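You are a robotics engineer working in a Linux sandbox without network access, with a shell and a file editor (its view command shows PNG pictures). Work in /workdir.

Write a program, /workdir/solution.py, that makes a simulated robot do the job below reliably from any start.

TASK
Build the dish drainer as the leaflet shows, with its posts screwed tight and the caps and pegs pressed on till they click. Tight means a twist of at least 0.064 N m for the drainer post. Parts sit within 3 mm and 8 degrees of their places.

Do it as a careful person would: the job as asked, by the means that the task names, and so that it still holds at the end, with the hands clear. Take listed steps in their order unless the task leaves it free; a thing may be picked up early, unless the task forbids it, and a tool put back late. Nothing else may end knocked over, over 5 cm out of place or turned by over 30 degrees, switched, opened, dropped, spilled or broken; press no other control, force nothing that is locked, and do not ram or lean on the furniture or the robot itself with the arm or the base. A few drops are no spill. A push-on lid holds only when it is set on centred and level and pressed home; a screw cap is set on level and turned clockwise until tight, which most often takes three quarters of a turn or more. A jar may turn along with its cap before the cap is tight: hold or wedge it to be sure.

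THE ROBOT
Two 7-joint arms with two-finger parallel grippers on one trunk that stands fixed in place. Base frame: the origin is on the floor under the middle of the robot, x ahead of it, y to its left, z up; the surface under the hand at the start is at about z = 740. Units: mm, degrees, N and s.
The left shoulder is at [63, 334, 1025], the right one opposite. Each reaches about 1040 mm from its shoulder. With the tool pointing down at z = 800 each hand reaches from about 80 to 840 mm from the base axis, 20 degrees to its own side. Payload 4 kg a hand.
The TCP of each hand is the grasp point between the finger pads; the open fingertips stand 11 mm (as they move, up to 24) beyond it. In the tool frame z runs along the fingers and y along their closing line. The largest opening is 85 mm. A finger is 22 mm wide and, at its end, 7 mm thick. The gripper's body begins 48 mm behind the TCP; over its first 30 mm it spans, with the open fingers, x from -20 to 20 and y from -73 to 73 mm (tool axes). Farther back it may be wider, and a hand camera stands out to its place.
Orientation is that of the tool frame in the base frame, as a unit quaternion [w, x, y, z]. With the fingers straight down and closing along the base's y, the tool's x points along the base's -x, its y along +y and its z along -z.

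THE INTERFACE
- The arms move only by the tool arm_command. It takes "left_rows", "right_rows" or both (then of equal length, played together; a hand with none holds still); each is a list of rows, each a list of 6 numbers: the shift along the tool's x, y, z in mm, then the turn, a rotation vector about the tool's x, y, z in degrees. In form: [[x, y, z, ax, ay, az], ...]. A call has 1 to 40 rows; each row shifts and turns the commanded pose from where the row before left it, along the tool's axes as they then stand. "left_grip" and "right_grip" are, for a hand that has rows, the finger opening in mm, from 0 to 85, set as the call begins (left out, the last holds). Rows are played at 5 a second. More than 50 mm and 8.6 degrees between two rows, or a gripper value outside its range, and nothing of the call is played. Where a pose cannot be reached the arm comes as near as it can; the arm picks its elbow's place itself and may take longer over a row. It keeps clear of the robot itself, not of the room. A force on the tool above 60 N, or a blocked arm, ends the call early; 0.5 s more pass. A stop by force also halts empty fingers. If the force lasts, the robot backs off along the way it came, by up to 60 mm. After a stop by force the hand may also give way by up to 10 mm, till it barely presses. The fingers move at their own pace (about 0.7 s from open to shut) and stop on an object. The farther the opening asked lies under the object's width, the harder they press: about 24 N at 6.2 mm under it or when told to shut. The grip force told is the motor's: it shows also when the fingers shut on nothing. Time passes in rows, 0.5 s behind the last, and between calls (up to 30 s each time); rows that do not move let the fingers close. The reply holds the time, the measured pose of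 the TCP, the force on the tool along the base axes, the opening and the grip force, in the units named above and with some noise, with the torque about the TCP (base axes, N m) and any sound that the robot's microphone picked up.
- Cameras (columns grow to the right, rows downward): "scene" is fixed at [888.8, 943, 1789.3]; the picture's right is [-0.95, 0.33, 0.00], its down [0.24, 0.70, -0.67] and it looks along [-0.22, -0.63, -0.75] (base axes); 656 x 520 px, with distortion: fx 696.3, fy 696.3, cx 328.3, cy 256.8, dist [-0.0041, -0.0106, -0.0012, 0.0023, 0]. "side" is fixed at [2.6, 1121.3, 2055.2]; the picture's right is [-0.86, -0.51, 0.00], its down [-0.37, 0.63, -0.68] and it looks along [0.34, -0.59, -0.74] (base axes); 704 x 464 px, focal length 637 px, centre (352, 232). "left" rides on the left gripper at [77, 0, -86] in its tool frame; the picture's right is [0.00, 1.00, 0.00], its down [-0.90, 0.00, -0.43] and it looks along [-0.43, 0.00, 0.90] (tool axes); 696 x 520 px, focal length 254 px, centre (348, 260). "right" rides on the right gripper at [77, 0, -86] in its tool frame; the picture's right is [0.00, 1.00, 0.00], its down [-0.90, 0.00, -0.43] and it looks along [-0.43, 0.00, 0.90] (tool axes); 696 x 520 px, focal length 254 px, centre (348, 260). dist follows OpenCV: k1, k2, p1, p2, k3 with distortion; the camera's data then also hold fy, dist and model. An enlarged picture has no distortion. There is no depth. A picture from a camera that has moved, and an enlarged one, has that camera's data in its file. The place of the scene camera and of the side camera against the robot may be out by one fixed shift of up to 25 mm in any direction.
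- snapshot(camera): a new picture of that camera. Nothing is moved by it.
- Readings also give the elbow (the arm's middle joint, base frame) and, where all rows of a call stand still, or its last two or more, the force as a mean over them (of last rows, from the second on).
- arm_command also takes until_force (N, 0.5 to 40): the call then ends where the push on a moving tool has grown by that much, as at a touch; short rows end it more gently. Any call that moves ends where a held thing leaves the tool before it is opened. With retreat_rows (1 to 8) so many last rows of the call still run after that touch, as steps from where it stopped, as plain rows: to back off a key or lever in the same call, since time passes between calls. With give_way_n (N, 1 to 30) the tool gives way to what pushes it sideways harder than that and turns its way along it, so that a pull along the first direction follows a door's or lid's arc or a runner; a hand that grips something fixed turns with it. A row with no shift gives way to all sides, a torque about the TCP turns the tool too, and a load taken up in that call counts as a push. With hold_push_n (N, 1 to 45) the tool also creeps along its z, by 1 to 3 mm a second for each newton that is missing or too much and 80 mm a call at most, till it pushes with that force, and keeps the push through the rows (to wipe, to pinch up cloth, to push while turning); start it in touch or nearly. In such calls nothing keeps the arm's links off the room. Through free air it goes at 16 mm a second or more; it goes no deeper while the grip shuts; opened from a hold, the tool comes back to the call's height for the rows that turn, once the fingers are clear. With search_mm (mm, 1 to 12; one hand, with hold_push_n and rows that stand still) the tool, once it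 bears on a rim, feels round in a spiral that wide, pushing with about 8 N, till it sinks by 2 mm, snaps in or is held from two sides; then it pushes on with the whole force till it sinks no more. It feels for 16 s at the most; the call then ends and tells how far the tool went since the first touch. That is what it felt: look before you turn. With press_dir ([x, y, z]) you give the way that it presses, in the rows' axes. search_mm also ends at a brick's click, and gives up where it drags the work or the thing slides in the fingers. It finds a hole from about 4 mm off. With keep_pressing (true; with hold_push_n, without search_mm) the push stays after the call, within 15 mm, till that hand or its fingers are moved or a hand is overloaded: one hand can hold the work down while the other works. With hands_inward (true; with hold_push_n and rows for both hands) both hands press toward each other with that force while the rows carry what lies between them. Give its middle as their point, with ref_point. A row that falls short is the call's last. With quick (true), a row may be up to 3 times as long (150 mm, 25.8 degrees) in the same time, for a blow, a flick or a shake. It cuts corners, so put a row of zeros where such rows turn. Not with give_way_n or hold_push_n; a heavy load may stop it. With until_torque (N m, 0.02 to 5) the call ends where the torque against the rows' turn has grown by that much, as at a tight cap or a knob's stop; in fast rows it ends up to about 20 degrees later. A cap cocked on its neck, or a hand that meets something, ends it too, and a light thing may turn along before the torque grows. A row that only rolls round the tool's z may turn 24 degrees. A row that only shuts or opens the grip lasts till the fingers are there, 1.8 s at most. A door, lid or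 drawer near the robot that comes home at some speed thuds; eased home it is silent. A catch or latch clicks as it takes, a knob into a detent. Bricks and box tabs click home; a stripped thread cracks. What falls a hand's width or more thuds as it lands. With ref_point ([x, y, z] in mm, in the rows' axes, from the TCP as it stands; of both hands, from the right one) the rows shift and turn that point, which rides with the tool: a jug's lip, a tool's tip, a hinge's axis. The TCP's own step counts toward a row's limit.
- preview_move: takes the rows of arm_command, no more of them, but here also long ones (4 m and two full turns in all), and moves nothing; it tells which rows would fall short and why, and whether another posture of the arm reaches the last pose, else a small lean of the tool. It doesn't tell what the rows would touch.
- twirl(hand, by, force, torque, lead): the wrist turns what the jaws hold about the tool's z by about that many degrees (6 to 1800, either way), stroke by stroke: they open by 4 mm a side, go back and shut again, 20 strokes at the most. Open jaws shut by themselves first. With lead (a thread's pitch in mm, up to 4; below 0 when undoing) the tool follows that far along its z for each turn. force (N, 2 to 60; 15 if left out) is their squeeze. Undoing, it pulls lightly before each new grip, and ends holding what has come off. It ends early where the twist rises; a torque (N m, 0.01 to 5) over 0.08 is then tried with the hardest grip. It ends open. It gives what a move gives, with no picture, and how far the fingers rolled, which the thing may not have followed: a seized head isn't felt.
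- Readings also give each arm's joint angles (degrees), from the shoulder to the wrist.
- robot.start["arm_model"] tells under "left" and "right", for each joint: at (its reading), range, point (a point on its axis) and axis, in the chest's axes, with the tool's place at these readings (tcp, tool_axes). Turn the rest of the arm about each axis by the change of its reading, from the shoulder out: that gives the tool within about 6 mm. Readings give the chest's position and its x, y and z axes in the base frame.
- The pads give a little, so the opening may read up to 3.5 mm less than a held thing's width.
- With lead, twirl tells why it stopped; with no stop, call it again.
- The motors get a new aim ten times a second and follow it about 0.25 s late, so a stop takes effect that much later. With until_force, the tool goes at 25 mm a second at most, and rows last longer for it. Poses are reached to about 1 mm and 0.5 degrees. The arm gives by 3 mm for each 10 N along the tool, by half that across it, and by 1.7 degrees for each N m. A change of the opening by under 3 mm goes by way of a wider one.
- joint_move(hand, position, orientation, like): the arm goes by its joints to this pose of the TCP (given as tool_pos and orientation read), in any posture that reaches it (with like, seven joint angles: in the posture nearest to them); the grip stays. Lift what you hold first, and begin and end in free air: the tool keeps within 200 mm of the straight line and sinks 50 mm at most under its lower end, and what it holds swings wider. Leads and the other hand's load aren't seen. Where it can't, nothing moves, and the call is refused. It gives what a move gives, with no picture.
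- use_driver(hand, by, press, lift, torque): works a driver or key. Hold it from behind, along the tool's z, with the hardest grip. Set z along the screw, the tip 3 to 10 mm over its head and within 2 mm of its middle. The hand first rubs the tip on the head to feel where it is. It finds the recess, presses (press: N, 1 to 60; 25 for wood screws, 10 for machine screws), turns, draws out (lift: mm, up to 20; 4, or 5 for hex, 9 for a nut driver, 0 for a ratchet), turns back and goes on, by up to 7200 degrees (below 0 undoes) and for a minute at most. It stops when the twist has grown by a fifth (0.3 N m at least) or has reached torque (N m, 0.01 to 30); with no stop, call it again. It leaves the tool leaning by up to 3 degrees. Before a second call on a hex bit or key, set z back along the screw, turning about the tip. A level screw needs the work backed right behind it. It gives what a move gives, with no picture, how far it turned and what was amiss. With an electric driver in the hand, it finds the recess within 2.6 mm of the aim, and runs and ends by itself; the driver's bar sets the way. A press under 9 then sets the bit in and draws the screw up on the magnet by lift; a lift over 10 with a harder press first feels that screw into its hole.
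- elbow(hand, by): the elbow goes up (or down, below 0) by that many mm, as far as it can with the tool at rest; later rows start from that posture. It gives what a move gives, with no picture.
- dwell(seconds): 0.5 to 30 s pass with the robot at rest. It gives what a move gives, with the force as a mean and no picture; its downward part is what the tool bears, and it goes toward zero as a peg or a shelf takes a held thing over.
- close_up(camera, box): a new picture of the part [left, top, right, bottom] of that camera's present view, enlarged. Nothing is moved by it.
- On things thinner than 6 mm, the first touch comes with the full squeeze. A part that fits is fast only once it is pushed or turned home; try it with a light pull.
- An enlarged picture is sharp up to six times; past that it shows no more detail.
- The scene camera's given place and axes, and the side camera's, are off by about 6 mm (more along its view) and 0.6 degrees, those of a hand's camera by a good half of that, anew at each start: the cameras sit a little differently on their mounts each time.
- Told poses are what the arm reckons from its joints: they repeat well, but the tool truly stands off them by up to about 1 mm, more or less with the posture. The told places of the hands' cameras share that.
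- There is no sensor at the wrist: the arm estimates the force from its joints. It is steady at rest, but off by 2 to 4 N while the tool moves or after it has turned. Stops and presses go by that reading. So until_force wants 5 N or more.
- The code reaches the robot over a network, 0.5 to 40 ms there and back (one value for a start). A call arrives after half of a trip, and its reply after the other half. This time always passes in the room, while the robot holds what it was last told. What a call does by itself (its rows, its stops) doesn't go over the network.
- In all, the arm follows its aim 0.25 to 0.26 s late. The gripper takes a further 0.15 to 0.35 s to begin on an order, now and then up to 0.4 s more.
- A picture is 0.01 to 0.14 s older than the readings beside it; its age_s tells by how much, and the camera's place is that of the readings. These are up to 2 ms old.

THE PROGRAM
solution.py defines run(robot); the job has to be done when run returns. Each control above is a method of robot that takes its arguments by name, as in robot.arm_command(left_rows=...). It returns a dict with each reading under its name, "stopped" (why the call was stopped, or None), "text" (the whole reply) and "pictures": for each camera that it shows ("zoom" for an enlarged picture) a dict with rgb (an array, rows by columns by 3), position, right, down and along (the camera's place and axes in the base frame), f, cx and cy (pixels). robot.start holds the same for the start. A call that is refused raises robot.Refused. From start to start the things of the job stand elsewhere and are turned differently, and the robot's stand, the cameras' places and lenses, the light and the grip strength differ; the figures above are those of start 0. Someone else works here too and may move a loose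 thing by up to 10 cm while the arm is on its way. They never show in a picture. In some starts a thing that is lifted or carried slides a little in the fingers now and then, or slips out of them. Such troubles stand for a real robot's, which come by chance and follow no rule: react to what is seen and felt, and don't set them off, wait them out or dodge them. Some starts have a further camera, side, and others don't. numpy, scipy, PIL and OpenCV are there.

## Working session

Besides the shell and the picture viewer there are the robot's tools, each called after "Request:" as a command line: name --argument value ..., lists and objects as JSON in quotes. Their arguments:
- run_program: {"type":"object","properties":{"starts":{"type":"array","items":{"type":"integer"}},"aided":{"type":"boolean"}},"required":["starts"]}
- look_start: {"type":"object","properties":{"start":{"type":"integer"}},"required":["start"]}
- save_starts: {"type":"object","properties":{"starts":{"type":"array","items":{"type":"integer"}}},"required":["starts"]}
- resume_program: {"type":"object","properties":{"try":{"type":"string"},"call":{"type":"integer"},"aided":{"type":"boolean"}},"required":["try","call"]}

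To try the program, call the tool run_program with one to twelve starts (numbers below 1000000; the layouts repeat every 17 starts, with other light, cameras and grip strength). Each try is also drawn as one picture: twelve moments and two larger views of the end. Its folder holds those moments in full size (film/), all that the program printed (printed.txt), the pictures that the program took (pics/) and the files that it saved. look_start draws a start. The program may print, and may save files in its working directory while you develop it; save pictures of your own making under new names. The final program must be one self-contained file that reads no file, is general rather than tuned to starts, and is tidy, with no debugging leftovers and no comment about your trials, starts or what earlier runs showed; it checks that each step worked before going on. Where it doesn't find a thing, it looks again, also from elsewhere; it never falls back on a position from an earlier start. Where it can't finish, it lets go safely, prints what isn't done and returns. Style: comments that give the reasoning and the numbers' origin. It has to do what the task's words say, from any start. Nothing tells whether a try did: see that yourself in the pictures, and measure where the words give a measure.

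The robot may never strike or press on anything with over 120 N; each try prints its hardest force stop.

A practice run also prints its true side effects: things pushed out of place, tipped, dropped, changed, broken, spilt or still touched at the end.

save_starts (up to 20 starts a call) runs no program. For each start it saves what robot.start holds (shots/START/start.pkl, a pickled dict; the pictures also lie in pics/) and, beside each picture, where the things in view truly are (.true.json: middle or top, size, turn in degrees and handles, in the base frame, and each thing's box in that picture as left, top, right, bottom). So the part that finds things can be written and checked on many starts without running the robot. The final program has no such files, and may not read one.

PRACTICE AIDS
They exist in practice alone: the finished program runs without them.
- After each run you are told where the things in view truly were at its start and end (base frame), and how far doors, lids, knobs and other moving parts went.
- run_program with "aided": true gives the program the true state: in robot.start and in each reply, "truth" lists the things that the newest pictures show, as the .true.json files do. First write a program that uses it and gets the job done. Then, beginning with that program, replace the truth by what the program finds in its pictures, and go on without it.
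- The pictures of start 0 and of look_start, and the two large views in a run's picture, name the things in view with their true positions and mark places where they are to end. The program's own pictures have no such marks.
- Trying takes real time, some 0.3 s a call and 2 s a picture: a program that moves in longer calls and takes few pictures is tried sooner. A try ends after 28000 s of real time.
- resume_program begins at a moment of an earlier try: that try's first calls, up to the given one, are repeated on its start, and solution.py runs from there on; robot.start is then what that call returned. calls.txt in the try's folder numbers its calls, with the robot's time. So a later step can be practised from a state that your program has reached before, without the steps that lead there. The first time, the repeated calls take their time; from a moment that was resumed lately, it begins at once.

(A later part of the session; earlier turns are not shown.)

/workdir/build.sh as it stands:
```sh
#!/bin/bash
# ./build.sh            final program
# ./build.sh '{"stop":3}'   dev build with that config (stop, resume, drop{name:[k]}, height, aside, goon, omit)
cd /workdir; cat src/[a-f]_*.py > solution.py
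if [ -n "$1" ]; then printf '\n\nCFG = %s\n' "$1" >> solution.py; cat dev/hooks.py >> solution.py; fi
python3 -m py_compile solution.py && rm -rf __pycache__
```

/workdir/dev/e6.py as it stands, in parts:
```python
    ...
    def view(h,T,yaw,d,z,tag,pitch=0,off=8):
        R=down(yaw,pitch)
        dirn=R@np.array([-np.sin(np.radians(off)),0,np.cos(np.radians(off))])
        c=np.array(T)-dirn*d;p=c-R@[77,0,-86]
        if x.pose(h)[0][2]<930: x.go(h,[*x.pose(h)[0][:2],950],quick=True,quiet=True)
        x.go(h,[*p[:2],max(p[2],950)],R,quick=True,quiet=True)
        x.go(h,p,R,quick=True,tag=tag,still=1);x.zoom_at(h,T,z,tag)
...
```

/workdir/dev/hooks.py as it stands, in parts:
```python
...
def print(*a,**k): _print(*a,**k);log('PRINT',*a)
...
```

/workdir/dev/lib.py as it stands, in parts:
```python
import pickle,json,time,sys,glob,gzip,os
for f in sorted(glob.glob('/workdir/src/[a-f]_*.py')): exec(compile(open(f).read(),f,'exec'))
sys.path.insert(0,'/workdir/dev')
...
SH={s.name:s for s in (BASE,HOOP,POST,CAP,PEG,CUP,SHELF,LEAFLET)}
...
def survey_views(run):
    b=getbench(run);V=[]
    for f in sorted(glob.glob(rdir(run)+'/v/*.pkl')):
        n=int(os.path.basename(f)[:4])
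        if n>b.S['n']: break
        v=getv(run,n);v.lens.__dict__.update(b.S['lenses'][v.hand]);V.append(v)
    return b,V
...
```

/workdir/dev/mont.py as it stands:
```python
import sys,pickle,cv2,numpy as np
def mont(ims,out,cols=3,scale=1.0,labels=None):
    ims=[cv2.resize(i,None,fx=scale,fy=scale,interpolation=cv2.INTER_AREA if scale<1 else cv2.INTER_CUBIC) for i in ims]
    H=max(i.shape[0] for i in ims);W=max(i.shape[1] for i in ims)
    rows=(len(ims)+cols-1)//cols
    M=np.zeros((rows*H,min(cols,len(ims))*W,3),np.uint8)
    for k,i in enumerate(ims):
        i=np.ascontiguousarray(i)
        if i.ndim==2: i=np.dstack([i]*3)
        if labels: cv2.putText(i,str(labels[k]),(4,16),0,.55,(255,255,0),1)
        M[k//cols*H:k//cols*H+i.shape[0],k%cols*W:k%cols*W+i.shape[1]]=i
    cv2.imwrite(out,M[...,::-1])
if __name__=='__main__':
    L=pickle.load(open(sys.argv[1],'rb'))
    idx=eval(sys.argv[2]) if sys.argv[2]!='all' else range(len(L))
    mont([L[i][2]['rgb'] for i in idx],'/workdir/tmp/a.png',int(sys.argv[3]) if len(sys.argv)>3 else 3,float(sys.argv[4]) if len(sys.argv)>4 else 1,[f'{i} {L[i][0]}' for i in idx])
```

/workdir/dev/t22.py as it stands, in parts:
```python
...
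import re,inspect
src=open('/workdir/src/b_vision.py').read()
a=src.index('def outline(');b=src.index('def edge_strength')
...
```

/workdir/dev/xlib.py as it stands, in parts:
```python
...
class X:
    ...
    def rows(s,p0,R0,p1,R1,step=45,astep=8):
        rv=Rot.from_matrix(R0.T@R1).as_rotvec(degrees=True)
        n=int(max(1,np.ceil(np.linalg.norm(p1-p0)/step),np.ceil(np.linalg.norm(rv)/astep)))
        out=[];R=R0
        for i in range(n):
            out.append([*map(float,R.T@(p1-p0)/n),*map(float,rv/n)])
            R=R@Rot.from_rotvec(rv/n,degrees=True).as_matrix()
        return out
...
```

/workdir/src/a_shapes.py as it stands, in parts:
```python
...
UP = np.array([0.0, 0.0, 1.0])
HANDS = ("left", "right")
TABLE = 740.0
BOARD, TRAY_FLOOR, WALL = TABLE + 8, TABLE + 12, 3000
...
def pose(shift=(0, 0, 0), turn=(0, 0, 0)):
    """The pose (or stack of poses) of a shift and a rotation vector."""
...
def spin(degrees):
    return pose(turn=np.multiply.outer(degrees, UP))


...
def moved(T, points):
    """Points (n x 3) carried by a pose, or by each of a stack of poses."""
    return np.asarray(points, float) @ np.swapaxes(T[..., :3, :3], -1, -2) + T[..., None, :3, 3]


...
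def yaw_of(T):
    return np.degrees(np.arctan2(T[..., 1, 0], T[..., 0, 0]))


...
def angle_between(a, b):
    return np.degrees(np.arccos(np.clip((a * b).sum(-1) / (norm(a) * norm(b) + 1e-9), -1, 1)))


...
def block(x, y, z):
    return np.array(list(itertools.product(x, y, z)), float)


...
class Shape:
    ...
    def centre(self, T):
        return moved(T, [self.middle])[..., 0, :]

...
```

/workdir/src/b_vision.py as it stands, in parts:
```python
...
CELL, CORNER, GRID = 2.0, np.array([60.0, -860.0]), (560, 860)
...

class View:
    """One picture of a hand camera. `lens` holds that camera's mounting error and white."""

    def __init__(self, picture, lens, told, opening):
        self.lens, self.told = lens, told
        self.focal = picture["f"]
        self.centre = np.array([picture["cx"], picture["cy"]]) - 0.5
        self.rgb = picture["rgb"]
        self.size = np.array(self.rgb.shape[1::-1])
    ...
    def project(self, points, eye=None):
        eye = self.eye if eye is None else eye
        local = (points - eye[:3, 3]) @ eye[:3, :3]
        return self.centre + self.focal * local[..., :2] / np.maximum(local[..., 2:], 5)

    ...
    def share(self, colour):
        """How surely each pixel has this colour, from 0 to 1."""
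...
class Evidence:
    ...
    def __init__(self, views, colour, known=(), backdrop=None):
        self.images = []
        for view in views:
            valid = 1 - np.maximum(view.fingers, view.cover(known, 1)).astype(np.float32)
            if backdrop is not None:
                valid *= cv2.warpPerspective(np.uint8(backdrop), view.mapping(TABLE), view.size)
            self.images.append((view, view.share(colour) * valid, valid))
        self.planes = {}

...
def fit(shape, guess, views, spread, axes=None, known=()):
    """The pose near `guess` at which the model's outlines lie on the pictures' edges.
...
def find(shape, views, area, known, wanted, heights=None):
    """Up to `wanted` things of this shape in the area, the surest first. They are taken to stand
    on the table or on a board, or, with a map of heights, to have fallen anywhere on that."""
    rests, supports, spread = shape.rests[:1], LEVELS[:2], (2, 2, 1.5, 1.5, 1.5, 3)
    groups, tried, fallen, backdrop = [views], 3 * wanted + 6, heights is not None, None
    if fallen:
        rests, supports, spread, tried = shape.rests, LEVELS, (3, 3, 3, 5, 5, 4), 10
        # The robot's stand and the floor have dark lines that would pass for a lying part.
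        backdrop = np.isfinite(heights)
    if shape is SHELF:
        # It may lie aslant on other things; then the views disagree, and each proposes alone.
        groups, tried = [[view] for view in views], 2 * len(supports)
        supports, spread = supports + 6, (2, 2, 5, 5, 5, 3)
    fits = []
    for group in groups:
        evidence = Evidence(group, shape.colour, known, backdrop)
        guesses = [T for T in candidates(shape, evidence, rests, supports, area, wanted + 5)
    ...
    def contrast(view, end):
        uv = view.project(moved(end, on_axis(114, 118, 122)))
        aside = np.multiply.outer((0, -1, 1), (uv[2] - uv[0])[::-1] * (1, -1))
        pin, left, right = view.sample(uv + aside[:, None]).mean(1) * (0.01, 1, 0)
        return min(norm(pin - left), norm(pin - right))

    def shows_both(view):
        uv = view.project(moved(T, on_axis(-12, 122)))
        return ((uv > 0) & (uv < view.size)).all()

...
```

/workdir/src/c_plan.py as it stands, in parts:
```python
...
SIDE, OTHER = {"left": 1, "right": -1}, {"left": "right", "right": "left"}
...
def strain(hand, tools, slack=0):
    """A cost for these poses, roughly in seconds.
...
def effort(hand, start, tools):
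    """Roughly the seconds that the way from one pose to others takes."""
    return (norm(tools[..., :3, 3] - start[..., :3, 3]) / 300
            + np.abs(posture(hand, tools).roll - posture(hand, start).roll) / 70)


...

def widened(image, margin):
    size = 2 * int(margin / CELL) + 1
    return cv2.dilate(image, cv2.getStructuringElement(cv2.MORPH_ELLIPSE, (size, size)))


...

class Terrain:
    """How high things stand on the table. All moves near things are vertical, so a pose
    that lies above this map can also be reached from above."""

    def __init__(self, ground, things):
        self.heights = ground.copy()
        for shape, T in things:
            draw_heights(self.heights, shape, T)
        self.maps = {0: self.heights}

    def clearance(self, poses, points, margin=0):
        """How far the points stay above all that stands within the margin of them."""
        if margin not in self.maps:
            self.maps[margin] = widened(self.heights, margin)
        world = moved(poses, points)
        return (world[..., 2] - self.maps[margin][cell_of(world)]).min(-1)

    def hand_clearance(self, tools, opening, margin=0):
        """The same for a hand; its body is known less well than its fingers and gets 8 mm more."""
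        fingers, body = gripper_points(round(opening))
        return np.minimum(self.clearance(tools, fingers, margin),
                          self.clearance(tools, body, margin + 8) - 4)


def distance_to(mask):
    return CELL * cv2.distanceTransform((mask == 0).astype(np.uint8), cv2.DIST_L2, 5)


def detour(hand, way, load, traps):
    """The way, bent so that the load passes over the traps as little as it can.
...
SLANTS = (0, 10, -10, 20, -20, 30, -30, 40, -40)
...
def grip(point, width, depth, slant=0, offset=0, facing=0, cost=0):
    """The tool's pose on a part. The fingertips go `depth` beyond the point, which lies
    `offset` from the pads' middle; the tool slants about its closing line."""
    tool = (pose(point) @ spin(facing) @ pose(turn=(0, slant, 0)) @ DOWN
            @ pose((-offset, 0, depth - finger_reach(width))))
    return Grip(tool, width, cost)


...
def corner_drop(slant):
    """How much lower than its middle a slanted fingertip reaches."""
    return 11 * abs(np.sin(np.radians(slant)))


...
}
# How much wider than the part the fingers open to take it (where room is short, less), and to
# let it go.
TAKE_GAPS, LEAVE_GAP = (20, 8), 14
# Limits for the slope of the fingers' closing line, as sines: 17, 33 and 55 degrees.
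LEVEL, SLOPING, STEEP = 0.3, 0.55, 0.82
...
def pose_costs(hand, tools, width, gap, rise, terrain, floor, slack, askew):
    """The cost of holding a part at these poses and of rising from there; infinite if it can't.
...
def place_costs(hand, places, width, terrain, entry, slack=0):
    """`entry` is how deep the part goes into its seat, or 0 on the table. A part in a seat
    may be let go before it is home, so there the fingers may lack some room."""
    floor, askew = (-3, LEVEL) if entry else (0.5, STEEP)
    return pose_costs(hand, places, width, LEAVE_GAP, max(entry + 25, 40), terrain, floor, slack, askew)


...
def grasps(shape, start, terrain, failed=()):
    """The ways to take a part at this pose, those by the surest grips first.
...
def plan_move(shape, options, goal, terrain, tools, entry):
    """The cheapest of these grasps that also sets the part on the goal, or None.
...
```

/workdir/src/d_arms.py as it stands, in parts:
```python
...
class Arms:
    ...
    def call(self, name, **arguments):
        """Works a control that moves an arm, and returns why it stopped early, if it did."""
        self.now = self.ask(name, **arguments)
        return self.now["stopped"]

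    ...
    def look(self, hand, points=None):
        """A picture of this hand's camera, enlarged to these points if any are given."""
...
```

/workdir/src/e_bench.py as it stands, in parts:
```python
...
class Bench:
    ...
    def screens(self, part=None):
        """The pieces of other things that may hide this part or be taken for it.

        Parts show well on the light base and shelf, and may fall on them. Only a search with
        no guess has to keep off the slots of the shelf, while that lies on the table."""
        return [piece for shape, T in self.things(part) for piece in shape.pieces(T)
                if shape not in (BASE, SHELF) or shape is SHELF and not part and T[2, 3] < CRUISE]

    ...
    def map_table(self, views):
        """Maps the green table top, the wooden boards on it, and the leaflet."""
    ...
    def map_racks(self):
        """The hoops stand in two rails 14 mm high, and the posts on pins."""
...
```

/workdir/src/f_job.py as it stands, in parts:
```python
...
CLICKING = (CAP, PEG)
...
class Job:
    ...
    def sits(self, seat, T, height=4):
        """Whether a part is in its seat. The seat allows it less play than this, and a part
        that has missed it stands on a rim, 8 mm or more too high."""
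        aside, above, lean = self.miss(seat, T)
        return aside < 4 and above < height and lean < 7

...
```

View /workdir/tmp/a.png

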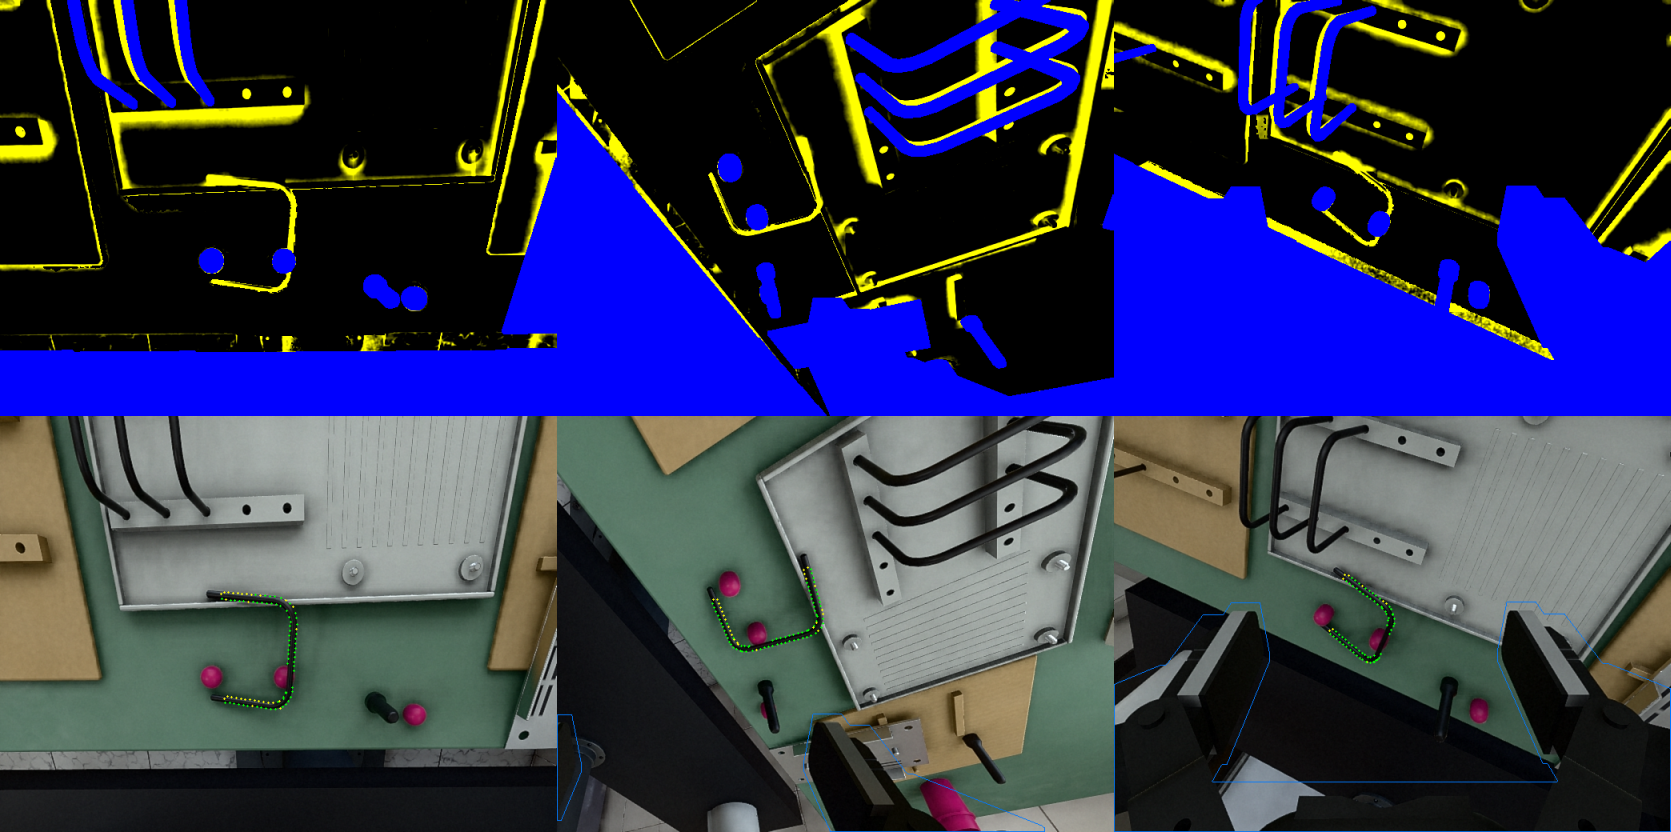

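```bash
cd /workdir && python3 - <<'EOF'
def sub(f,a,b,n=1):
    s=open(f).read();assert s.count(a)==n,(f,a,s.count(a));open(f,'w').write(s.replace(a,b))
B='src/b_vision.py';C='src/c_plan.py'
sub(B,"backdrop = np.isfinite(heights)","backdrop = 1 - widened(np.uint8(np.isinf(heights)), 14)")
sub(B,"np.uint8(backdrop), view","backdrop, view")
s=open(C).read();i=s.index('def widened');j=s.index('class Terrain');blk=s[i:j];open(C,'w').write(s[:i]+s[j:])
d='''def distance_to(mask):
    return CELL * cv2.distanceTransform((mask == 0).astype(np.uint8), cv2.DIST_L2, 5)


'''
sub(C,d,'')
sub('src/a_shapes.py','XXXX','',0)
for f in ('src/a_shapes.py',B):
    if 'class View:' in open(f).read(): sub(f,'class View:',blk+d+'class View:');print(f)
EOF
awk 'length>100 {print FILENAME":"FNR": "$0}' src/*.py
```

```text
src/b_vision.py
src/b_vision.py:75:                 cv2.fillConvexPoly(mask, cv2.convexHull(np.rint(uv * 8).astype(np.int32)), 1, shift=3)
src/b_vision.py:308:                 T = pose((*spots[k], support)) @ spin(yaws[score[k].argmax()]) @ pose(-anchor) @ rest
src/b_vision.py:359:     rims = cv2.findContours(np.uint8(view.share("dark") > 0.5), cv2.RETR_LIST, cv2.CHAIN_APPROX_NONE)[0]
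src/b_vision.py:373:         if angle_between(step, two[1] - two[0]) < 20 and np.linalg.det([step, across]) > step @ step:
src/b_vision.py:447:     here, there = (sum(contrast(view, end) for view in filter(shows_both, views)) for end in (T, flipped))
src/b_vision.py:478:         return pose((*start[:2, 3] + x[:2], TABLE + x[2])) @ spin(yaw_of(start) + x[3]), x[4], errors
src/b_vision.py:494:         uv = view.project(moved(T, [(x, y, 10) for x in range(-130, -20, 10) for y in (-15, 0, 15)]))
src/c_plan.py:280:     """For each depth, a stack of grips at any slant all round these spots, whose z is a rod's axis."""
src/c_plan.py:294:                           pose([(x, 0, 78.5) for x in range(-26, 27, 13)], (0, 90, 0))], 6, (10, 5, 2.8, 1.5)),
src/c_plan.py:296:     SHELF: rod_grips(pose([(x, y, 22) for x in (-62.5, 62.5) for y in range(-50, 51, 25)], (90, 0, 0)),
src/c_plan.py:340:     return pose_costs(hand, places, width, LEAVE_GAP, max(entry + 25, 40), terrain, floor, slack, askew)
src/c_plan.py:354:     costs = (TAKE_GAPS[0] - gap) / 4 + pose_costs(hand, picks, width, gap, 70, terrain, -0.1, 0, askew)
src/c_plan.py:367:     options = [(each.cost + (TAKE_GAPS[0] - gap) / 4, each, gap) for each in grips for gap in TAKE_GAPS]
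src/c_plan.py:385:         onward = place_costs(hand, places, each.width, terrain, entry) + effort(hand, picks[:, None], places)
src/c_plan.py:408:                    np.array([grip((0, 0, corner_drop(slant)), 0, 0, slant).tool for slant in SLANTS]))
src/c_plan.py:427:             costs = strain(hand, tools) + strain(hand, shifts[-1] @ tools) + np.arange(len(tools)) / 100
src/c_plan.py:428:             for ground, shift in [(crowded, shifts[0])] + [(terrain, shift) for shift in shifts[::2]]:
src/c_plan.py:430:                 costs[able] += np.where(ground.hand_clearance(shift @ tools[able], 0) < 0, np.inf, 0)
src/d_arms.py:63:             stopped = self.call("arm_command", **{hand + "_rows": rows[first:first + 40]}, **options)
src/e_bench.py:126:         """Goes to a pose after getting the other hand out of the way; tells whether it got there."""
src/e_bench.py:268:         # A table may stand in a corner, so walls are taken to be 50 mm beyond all but its near edge.
src/e_bench.py:318:         """One more loose part of a kind, hinted at by these looks and then seen closely, or None."""
src/e_bench.py:400:         side = self.arms.look(OTHER[hand], np.r_[corners, moved(self.base @ seat, 0.9 * shape.vertices)])
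src/f_job.py:81:         return sum(np.isfinite(place_costs(hand, tools, 6, terrain, step.entry)).sum() for hand in HANDS)
src/f_job.py:128:             if move and plan_move(shape, grasps(shape, place, terrain), goal, terrain, tools, entry):
src/f_job.py:152:         found = fit(shape, part.pose, [view], (1.5, 1.5, 0.3, 0.3, 0.3, 1), known=bench.screens(part))
src/f_job.py:306:         """Presses a part that sits on its pin with the shut fingertips, harder if it doesn't click."""
src/f_job.py:311:             place = plan_place(hand, arms.tool(hand), shape, touch, 0, [bench.base @ seat], terrain, 1)
src/f_job.py:388:         if not self.sits(seat, self.part.pose, step.entered) or shape in CLICKING and not self.clicked:
```

```bash
cd /workdir && cat > tmp/ed.py <<'EOF'
A,B,C,D,E,F=['/workdir/src/'+x for x in('a_shapes.py','b_vision.py','c_plan.py','d_arms.py','e_bench.py','f_job.py')]
def sub(f,a,b,n=1):
    s=open(f).read();assert s.count(a)==n,(f,a,s.count(a));open(f,'w').write(s.replace(a,b))
EOF
python3 - <<'EOF'
exec(open('/workdir/tmp/ed.py').read())
sub(B,'''                cv2.fillConvexPoly(mask, cv2.convexHull(np.rint(uv * 8).astype(np.int32)), 1, shift=3)
''','''                eighths = np.rint(uv * 8).astype(np.int32)
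                cv2.fillConvexPoly(mask, cv2.convexHull(eighths), 1, shift=3)
''')
sub(B,'''                T = pose((*spots[k], support)) @ spin(yaws[score[k].argmax()]) @ pose(-anchor) @ rest
                found.append((score[k].max(), T))
''','''                place = pose((*spots[k], support)) @ spin(yaws[score[k].argmax()])
                found.append((score[k].max(), place @ pose(-anchor) @ rest))
''')
sub(B,'''    rims = cv2.findContours(np.uint8(view.share("dark") > 0.5), cv2.RETR_LIST, cv2.CHAIN_APPROX_NONE)[0]
''','''    dark = np.uint8(view.share("dark") > 0.5)
    rims = cv2.findContours(dark, cv2.RETR_LIST, cv2.CHAIN_APPROX_NONE)[0]
''')
sub(B,'''        if angle_between(step, two[1] - two[0]) < 20 and np.linalg.det([step, across]) > step @ step:
''','''        if (angle_between(step, two[1] - two[0]) < 20
                and np.linalg.det([step, across]) > step @ step):
''')
sub(B,'''    here, there = (sum(contrast(view, end) for view in filter(shows_both, views)) for end in (T, flipped))
''','''    here, there = (sum(contrast(view, end) for view in views if shows_both(view))
                   for end in (T, flipped))
''')
sub(B,'''        return pose((*start[:2, 3] + x[:2], TABLE + x[2])) @ spin(yaw_of(start) + x[3]), x[4], errors
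''','''        base = pose((*start[:2, 3] + x[:2], TABLE + x[2])) @ spin(yaw_of(start) + x[3])
        return base, x[4], errors
''')
sub(B,'''        uv = view.project(moved(T, [(x, y, 10) for x in range(-130, -20, 10) for y in (-15, 0, 15)]))
''','''        uv = view.project(moved(T, block(range(-130, -20, 10), (-15, 0, 15), (10,))))
''')
sub(C,'''    """For each depth, a stack of grips at any slant all round these spots, whose z is a rod's axis."""''','''    """For each depth, a stack of grips at any slant round these spots, whose z is a rod's axis."""''')
sub(C,'''                          pose([(x, 0, 78.5) for x in range(-26, 27, 13)], (0, 90, 0))], 6, (10, 5, 2.8, 1.5)),
''','''                          pose([(x, 0, 78.5) for x in range(-26, 27, 13)], (0, 90, 0))],
                    6, (10, 5, 2.8, 1.5)),
''')
sub(C,'''pose([(x, y, 22) for x in (-62.5, 62.5) for y in range(-50, 51, 25)], (90, 0, 0)),
''','''pose(block((-62.5, 62.5), range(-50, 51, 25), (22,)), (90, 0, 0)),
''')
sub(C,'''    return pose_costs(hand, places, width, LEAVE_GAP, max(entry + 25, 40), terrain, floor, slack, askew)
''','''    rise = max(entry + 25, 40)
    return pose_costs(hand, places, width, LEAVE_GAP, rise, terrain, floor, slack, askew)
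''')
sub(C,'''    costs = (TAKE_GAPS[0] - gap) / 4 + pose_costs(hand, picks, width, gap, 70, terrain, -0.1, 0, askew)
''','''    costs = TAKE_GAPS[gap] + pose_costs(hand, picks, width, gap, 70, terrain, -0.1, 0, askew)
''')
sub(C,'''    options = [(each.cost + (TAKE_GAPS[0] - gap) / 4, each, gap) for each in grips for gap in TAKE_GAPS]
''','''    options = [(each.cost + TAKE_GAPS[gap], each, gap) for each in grips for gap in TAKE_GAPS]
''')
sub(C,'''# How much wider than the part the fingers open to take it (where room is short, less), and to
# let it go.
TAKE_GAPS, LEAVE_GAP = (20, 8), 14
''','''# How much wider than the part the fingers open to take it, each with its cost (the narrow gap is
# for where room is short), and to let it go.
TAKE_GAPS, LEAVE_GAP = {20: 0, 8: 3}, 14
''')
sub(C,'''        onward = place_costs(hand, places, each.width, terrain, entry) + effort(hand, picks[:, None], places)
''','''        onward = (place_costs(hand, places, each.width, terrain, entry)
                  + effort(hand, picks[:, None], places))
''')
sub(C,'''                   np.array([grip((0, 0, corner_drop(slant)), 0, 0, slant).tool for slant in SLANTS]))
''','''                   np.array([grip(UP * corner_drop(slant), 0, 0, slant).tool for slant in SLANTS]))
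''')
sub(C,'''            costs = strain(hand, tools) + strain(hand, shifts[-1] @ tools) + np.arange(len(tools)) / 100
            for ground, shift in [(crowded, shifts[0])] + [(terrain, shift) for shift in shifts[::2]]:
                able = np.isfinite(costs)
                costs[able] += np.where(ground.hand_clearance(shift @ tools[able], 0) < 0, np.inf, 0)
''','''            costs = (strain(hand, tools) + strain(hand, shifts[-1] @ tools)
                     + np.arange(len(tools)) / 100)
            for ground, shift in [(crowded, shifts[0])] + [(terrain, each) for each in shifts[::2]]:
                able = np.isfinite(costs)
                blocked = ground.hand_clearance(shift @ tools[able], 0) < 0
                costs[able] += np.where(blocked, np.inf, 0)
''')
sub(D,'''            stopped = self.call("arm_command", **{hand + "_rows": rows[first:first + 40]}, **options)
''','''            options[hand + "_rows"] = rows[first:first + 40]
            stopped = self.call("arm_command", **options)
''')
sub(E,'''"""Goes to a pose after getting the other hand out of the way; tells whether it got there."""''','''"""Gets the other hand out of the way and goes to a pose; tells whether it got there."""''')
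sub(E,'''# A table may stand in a corner, so walls are taken to be 50 mm beyond all but its near edge.''','''# The table stands in a corner, so walls are taken to be 50 mm beyond all but its near edge.''')
sub(E,'''"""One more loose part of a kind, hinted at by these looks and then seen closely, or None."""''','''"""One more loose part of a kind, hinted at by these looks and then examined, or None."""''')
sub(E,'''        side = self.arms.look(OTHER[hand], np.r_[corners, moved(self.base @ seat, 0.9 * shape.vertices)])
''','''        drainer = moved(self.base @ seat, 0.9 * shape.vertices)
        side = self.arms.look(OTHER[hand], np.r_[corners, drainer])
''')
sub(F,'''        return sum(np.isfinite(place_costs(hand, tools, 6, terrain, step.entry)).sum() for hand in HANDS)
''','''        return np.isfinite([place_costs(hand, tools, 6, terrain, step.entry)
                            for hand in HANDS]).sum()
''')
sub(F,'''            if move and plan_move(shape, grasps(shape, place, terrain), goal, terrain, tools, entry):
''','''            onward = grasps(shape, place, terrain)
            if move and plan_move(shape, onward, goal, terrain, tools, entry):
''')
sub(F,'''        found = fit(shape, part.pose, [view], (1.5, 1.5, 0.3, 0.3, 0.3, 1), known=bench.screens(part))
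''','''        found = fit(shape, part.pose, [view], (1.5, 1.5, 0.3, 0.3, 0.3, 1),
                    known=bench.screens(part))
''')
sub(F,'''        """Presses a part that sits on its pin with the shut fingertips, harder if it doesn't click."""
        arms, bench = self.arms, self.bench
''','''        """Presses a part on its pin with the shut fingertips, harder if it doesn't click."""
        arms, bench, goal = self.arms, self.bench, self.bench.base @ seat
''')
sub(F,"touch, 0, [bench.base @ seat], terrain, 1)","touch, 0, [goal], terrain, 1)")
sub(F,'''        if not self.sits(seat, self.part.pose, step.entered) or shape in CLICKING and not self.clicked:
''','''        seated = self.sits(seat, self.part.pose, step.entered)
        if not seated or shape in CLICKING and not self.clicked:
''')
EOF
awk 'length>100 {print FILENAME":"FNR": "$0}' src/*.py; grep -n TAKE_GAPS dev/*.py | head; ./build.sh '{}' && time python3 dev/mock.py ok /workdir/runs/015_start21/state0101.gz 2>&1 | tail -5; python3 -m pyflakes src/../solution.py 2>&1 | head -5
```

```text
The dish drainer is built.
end t 779 real 21 calls 769
python3.13: No module named pyflakes
real	0m22.272s
user	0m20.357s
sys	0m0.839s
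```

```bash
cd /workdir && cat dev/t24.py dev/mock.py | head -120
```

```text
exec(open('/workdir/dev/t14.py').read().split("for s in map")[0])
def bench_of(s):
    b=Bench(None);b.ground[:]=TABLE;xy=CORNER+CELL*np.moveaxis(np.indices(GRID),0,-1)
    b.table=((xy[...,0]>200)&(xy[...,0]<950)&(np.abs(xy[...,1])<650)).astype(np.uint8)
    for t in truth(s):
        c=np.array(t['centre'])
        if 'base' in t['name']: b.base=pose((*c[:2],740))@spin(t['yaw'])
        for sh in (HOOP,POST,CAP,SHELF,CUP):
            if sh.name in t['name']:
                R=spin(t['yaw']+(90 if sh is HOOP else 0))@pose(turn=(0,t['tilt'] if t['tilt']>45 else 0,0))
                T=pose(c)@R@pose(-sh.middle);T=sh.set_down(T,t['foot_top_z'][0]);b.loose.append(Part(sh,T))
    return b
if __name__=='__main__' and sys.argv[0].endswith('t24.py'):
  for s in map(int,sys.argv[1:]):
    b=bench_of(s);j=Job.__new__(Job);j.arms=A();j.bench=b;print('== start',s,b.base[:2,3],yaw_of(b.base).round())
    for step in STEPS:
        out=[]
        for seat in step.seats:
            goal=b.base@seat;ps=b.parts(step.shape)
            if not ps:
                if step.shape is PEG:
                    b.loose.append(Part(PEG,pose((300,-520,740))));ps=b.parts(PEG)
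                else: print('none',step.shape.name);continue
            part=min(ps,key=lambda e:(lean_of(e.pose)>10,norm(e.centre-goal[:3,3])));t=time.time()
            try:
                j.part=part;m=j.plan(goal,step.entry);o='%s %.1f %s'%(m.hand[0],m.cost,tl(m.pick))+(' LYING' if lean_of(part.pose)>45 else '')
                if m.goal is not goal: o+=' RELAY%s l%.0f'%(m.goal[:2,3].round(),lean_of(m.goal))
                else: o+=' >'+tl(plan_place(m.hand,m.pick,part.shape,inverse(m.pick)@part.pose,m.grip.width,[goal],b.terrain(part),step.entry))
            except Setback as e: o='FAIL %s l%.0f'%(part.centre.round(),lean_of(part.pose))
            if step.shape is POST:
                part.pose=goal;h,st=plan_stroke(goal,b.terrain(part),m.hand);o+=' S:%s %d %s'%(h[0],len(st),tl(st[0]))
            if time.time()-t>4: o+=' %.0fs'%(time.time()-t)
            out.append(o);b.loose.remove(part);b.fitted.append((step.shape,seat))
        import re
        odd=[x for x in out if re.search(r'FAIL|RELAY|LYING|t[3-9]\d|\ds$|S:.*t[1-9]|S:. \d ',x)]
        if odd: print('  ',step.shape.name,' | '.join(odd))
# runs the dev build on an ideal robot with grey pictures; vision is faked unless 'blind'
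import sys,os,pickle,gzip
os.makedirs('/workdir/tmp/mock',exist_ok=True);os.chdir('/workdir/tmp/mock')
exec(open('/workdir/solution.py').read())
mode=sys.argv[1]
class R:
    class Refused(Exception): pass
    def __init__(s):
        s.T={h:PARKED[h].copy() for h in HANDS};s.w={h:85. for h in HANDS};s.t=0;s.start=s.rep()
    def rep(s,text='',stopped=None):
        r=dict(t=s.t,text=text,stopped=stopped)
        for h,T in s.T.items():
            x,y,z,w=Rotation.from_matrix(T[:3,:3]).as_quat()
            r|={h+'_tool_pos':T[:3,3].tolist(),h+'_orientation':[w,x,y,z],h+'_gripper_width':s.w[h],h+'_finger_force':0,h+'_contact_force':[0,0,0],h+'_joint angles':[0]*6+[posture(h,T).roll],h+'_elbow':high_elbow(h,T).tolist()}
        return r
    def arm_command(s,**k):
        text=''
        for h in HANDS:
            if h+'_rows' in k:
                assert 1<=len(k[h+'_rows'])<=40
                for row in k[h+'_rows']:
                    q=3 if k.get('quick') else 1
                    assert norm(np.array(row[:3]))<=50*q and norm(np.array(row[3:]))<=8.6*q,row
                    s.T[h]=s.T[h]@pose(row[:3],row[3:]);s.t+=.2
                if h+'_grip' in k:
                    j=D.job;s.w[h]=max(k[h+'_grip'],j.width if j.bench.busy==h else 14 if k[h+'_grip']<10 and j.part and j.part.shape is POST else 0)
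                    if mode=='slip' and np.random.rand()<.1: s.w[h]=k[h+'_grip']
                if k.get('hold_push_n',0)>=(20 if np.random.rand()<.5 else 30) and D.job.part.shape in CLICKING: text='heard: snap'
        s.t+=.5;return s.rep(text)
    def twirl(s,**k): return s.rep('rose to the torque')
    def elbow(s,**k): return s.rep()
    def joint_move(s,**k): return s.rep()
    def snapshot(s,camera,box=None):
        e=s.T[camera]@CAMERA;p=dict(rgb=np.full((520,696,3),100,np.uint8),f=254.,cx=348,cy=260,right=e[:3,0],down=e[:3,1],along=e[:3,2])
        return dict(text='',pictures={camera:p,'zoom':p})
    close_up=snapshot
if mode!='blind':
    CFG['resume']=sys.argv[2]
    def fit(shape,guess,views,spread,axes=None,known=()): return Fit(guess,.9,100,90)
    def refit_cap(f,v): return f
    def pin_end(T,v): return T
elif len(sys.argv)>2: CFG['resume']=sys.argv[2]
run(R())
```

```bash
cd /workdir && awk 'length>100 {print FILENAME":"FNR}' src/*.py; grep -n "WALL\|MIDDLE\|backward" src/*.py | cut -c1-150; ls runs | tail -4
cat > dev/t52.py <<'EOF'
# the mock job on real first states, with the walls put in
exec(open('/workdir/dev/lib.py').read())
for run in sys.argv[1:]:
    b,V=survey_views(run);S=b.S;assert b.map_table(V);b.map_racks()
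    S['table'],S['ground'],S['leaflet']=b.table,b.ground,b.leaflet
    r=np.argwhere(b.ground<WALL);print(run,CORNER+CELL*r.min(0),CORNER+CELL*r.max(0),[(n,SH[n].centre(T)[:2].round().tolist()) for n,T in S['loose'] if abs(T[1,3])>470])
    pickle.dump(S,gzip.open('/workdir/tmp/wall_%s.gz'%run,'wb'))
EOF
python3 dev/t52.py 017_start2 017_start5 017_start8 017_start9 016_start31 016_start23 016_start18 014_start24 2>&1 | cut -c1-220
for r in 017_start2 017_start5 017_start8 017_start9 016_start31 016_start23 016_start18 014_start24; do echo $r $(python3 dev/mock.py ok /workdir/tmp/wall_$r.gz 2>&1 | tail -3); done
```

```text
src/a_shapes.py:24:BOARD, TRAY_FLOOR, WALL = TABLE + 8, TABLE + 12, 3000
src/c_plan.py:13:MIDDLE = np.array([450, 0])
src/c_plan.py:201:        walled = terrain.hand_clearance(way, opening, 18) < -WALL / 2
src/c_plan.py:204:        way[walled, :2, 3] += 0.02 * (MIDDLE - way[walled, :2, 3])
src/d_arms.py:107:        backward = norm(elbow[:2]) < 170 and elbow[0] < high[0] - 50
src/d_arms.py:108:        if outward or backward:
src/e_bench.py:271:        self.ground = np.float32(np.where(room, np.where(widened(boards, 2), BOARD, TABLE), WALL))
src/f_job.py:106:        costs = np.where(room > 4, norm(spots - MIDDLE) - 4 * np.minimum(room, 55), np.inf)
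017_start2
017_start5
017_start8
017_start9
017_start2 [  60. -668.] [1054.  828.] [('cap', [305.0, 525.0])]
017_start5 [  60. -860.] [1052.  626.] [('cup', [258.0, -576.0]), ('peg', [434.0, -618.0])]
017_start8 [  60. -668.] [1102.  826.] [('cap', [483.0, 555.0]), ('cap', [388.0, 489.0]), ('cap', [566.0, 520.0])]
017_start9 [  60. -766.] [1052.  728.] [('cap', [329.0, 476.0])]
016_start31 [  60. -860.] [1102.  624.] [('cup', [348.0, -641.0])]
016_start23 [  60. -716.] [1052.  776.] [('cap', [455.0, 540.0]), ('cap', [342.0, 474.0])]
016_start18 [  60. -860.] [1152.  628.] [('cup', [699.0, -484.0]), ('peg', [321.0, -471.0])]
014_start24 [  60. -666.] [1054.  828.] [('post', [525.0, 473.0]), ('hoop', [405.0, 474.0]), ('cap', [316.0, 573.0]), ('cap', [631.0, 523.0]), ('cap', [568.0, 528.0])]
017_start2 The dish drainer is built. end t 799 real 20 calls 766
017_start5 The dish drainer is built. end t 779 real 20 calls 736
017_start8 The dish drainer is built. end t 775 real 18 calls 751
017_start9 The dish drainer is built. end t 774 real 18 calls 740
016_start31 The dish drainer is built. end t 760 real 20 calls 729
016_start23 The dish drainer is built. end t 782 real 21 calls 782
016_start18 The dish drainer is built. end t 783 real 21 calls 742
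014_start24 The dish drainer is built. end t 790 real 20 calls 757
```

```bash
cd /workdir && ./build.sh '{}' && grep -n "^CFG" solution.py && rm -rf tmp/src_018 && cp -r src tmp/src_018 && df -h /workdir | tail -1 && du -sh runs && ls runs | tail -2
```

```text
2279:CFG = {}
/dev/vda        252G   10G   72G  13% /
7.7G	runs
017_start8
017_start9
```

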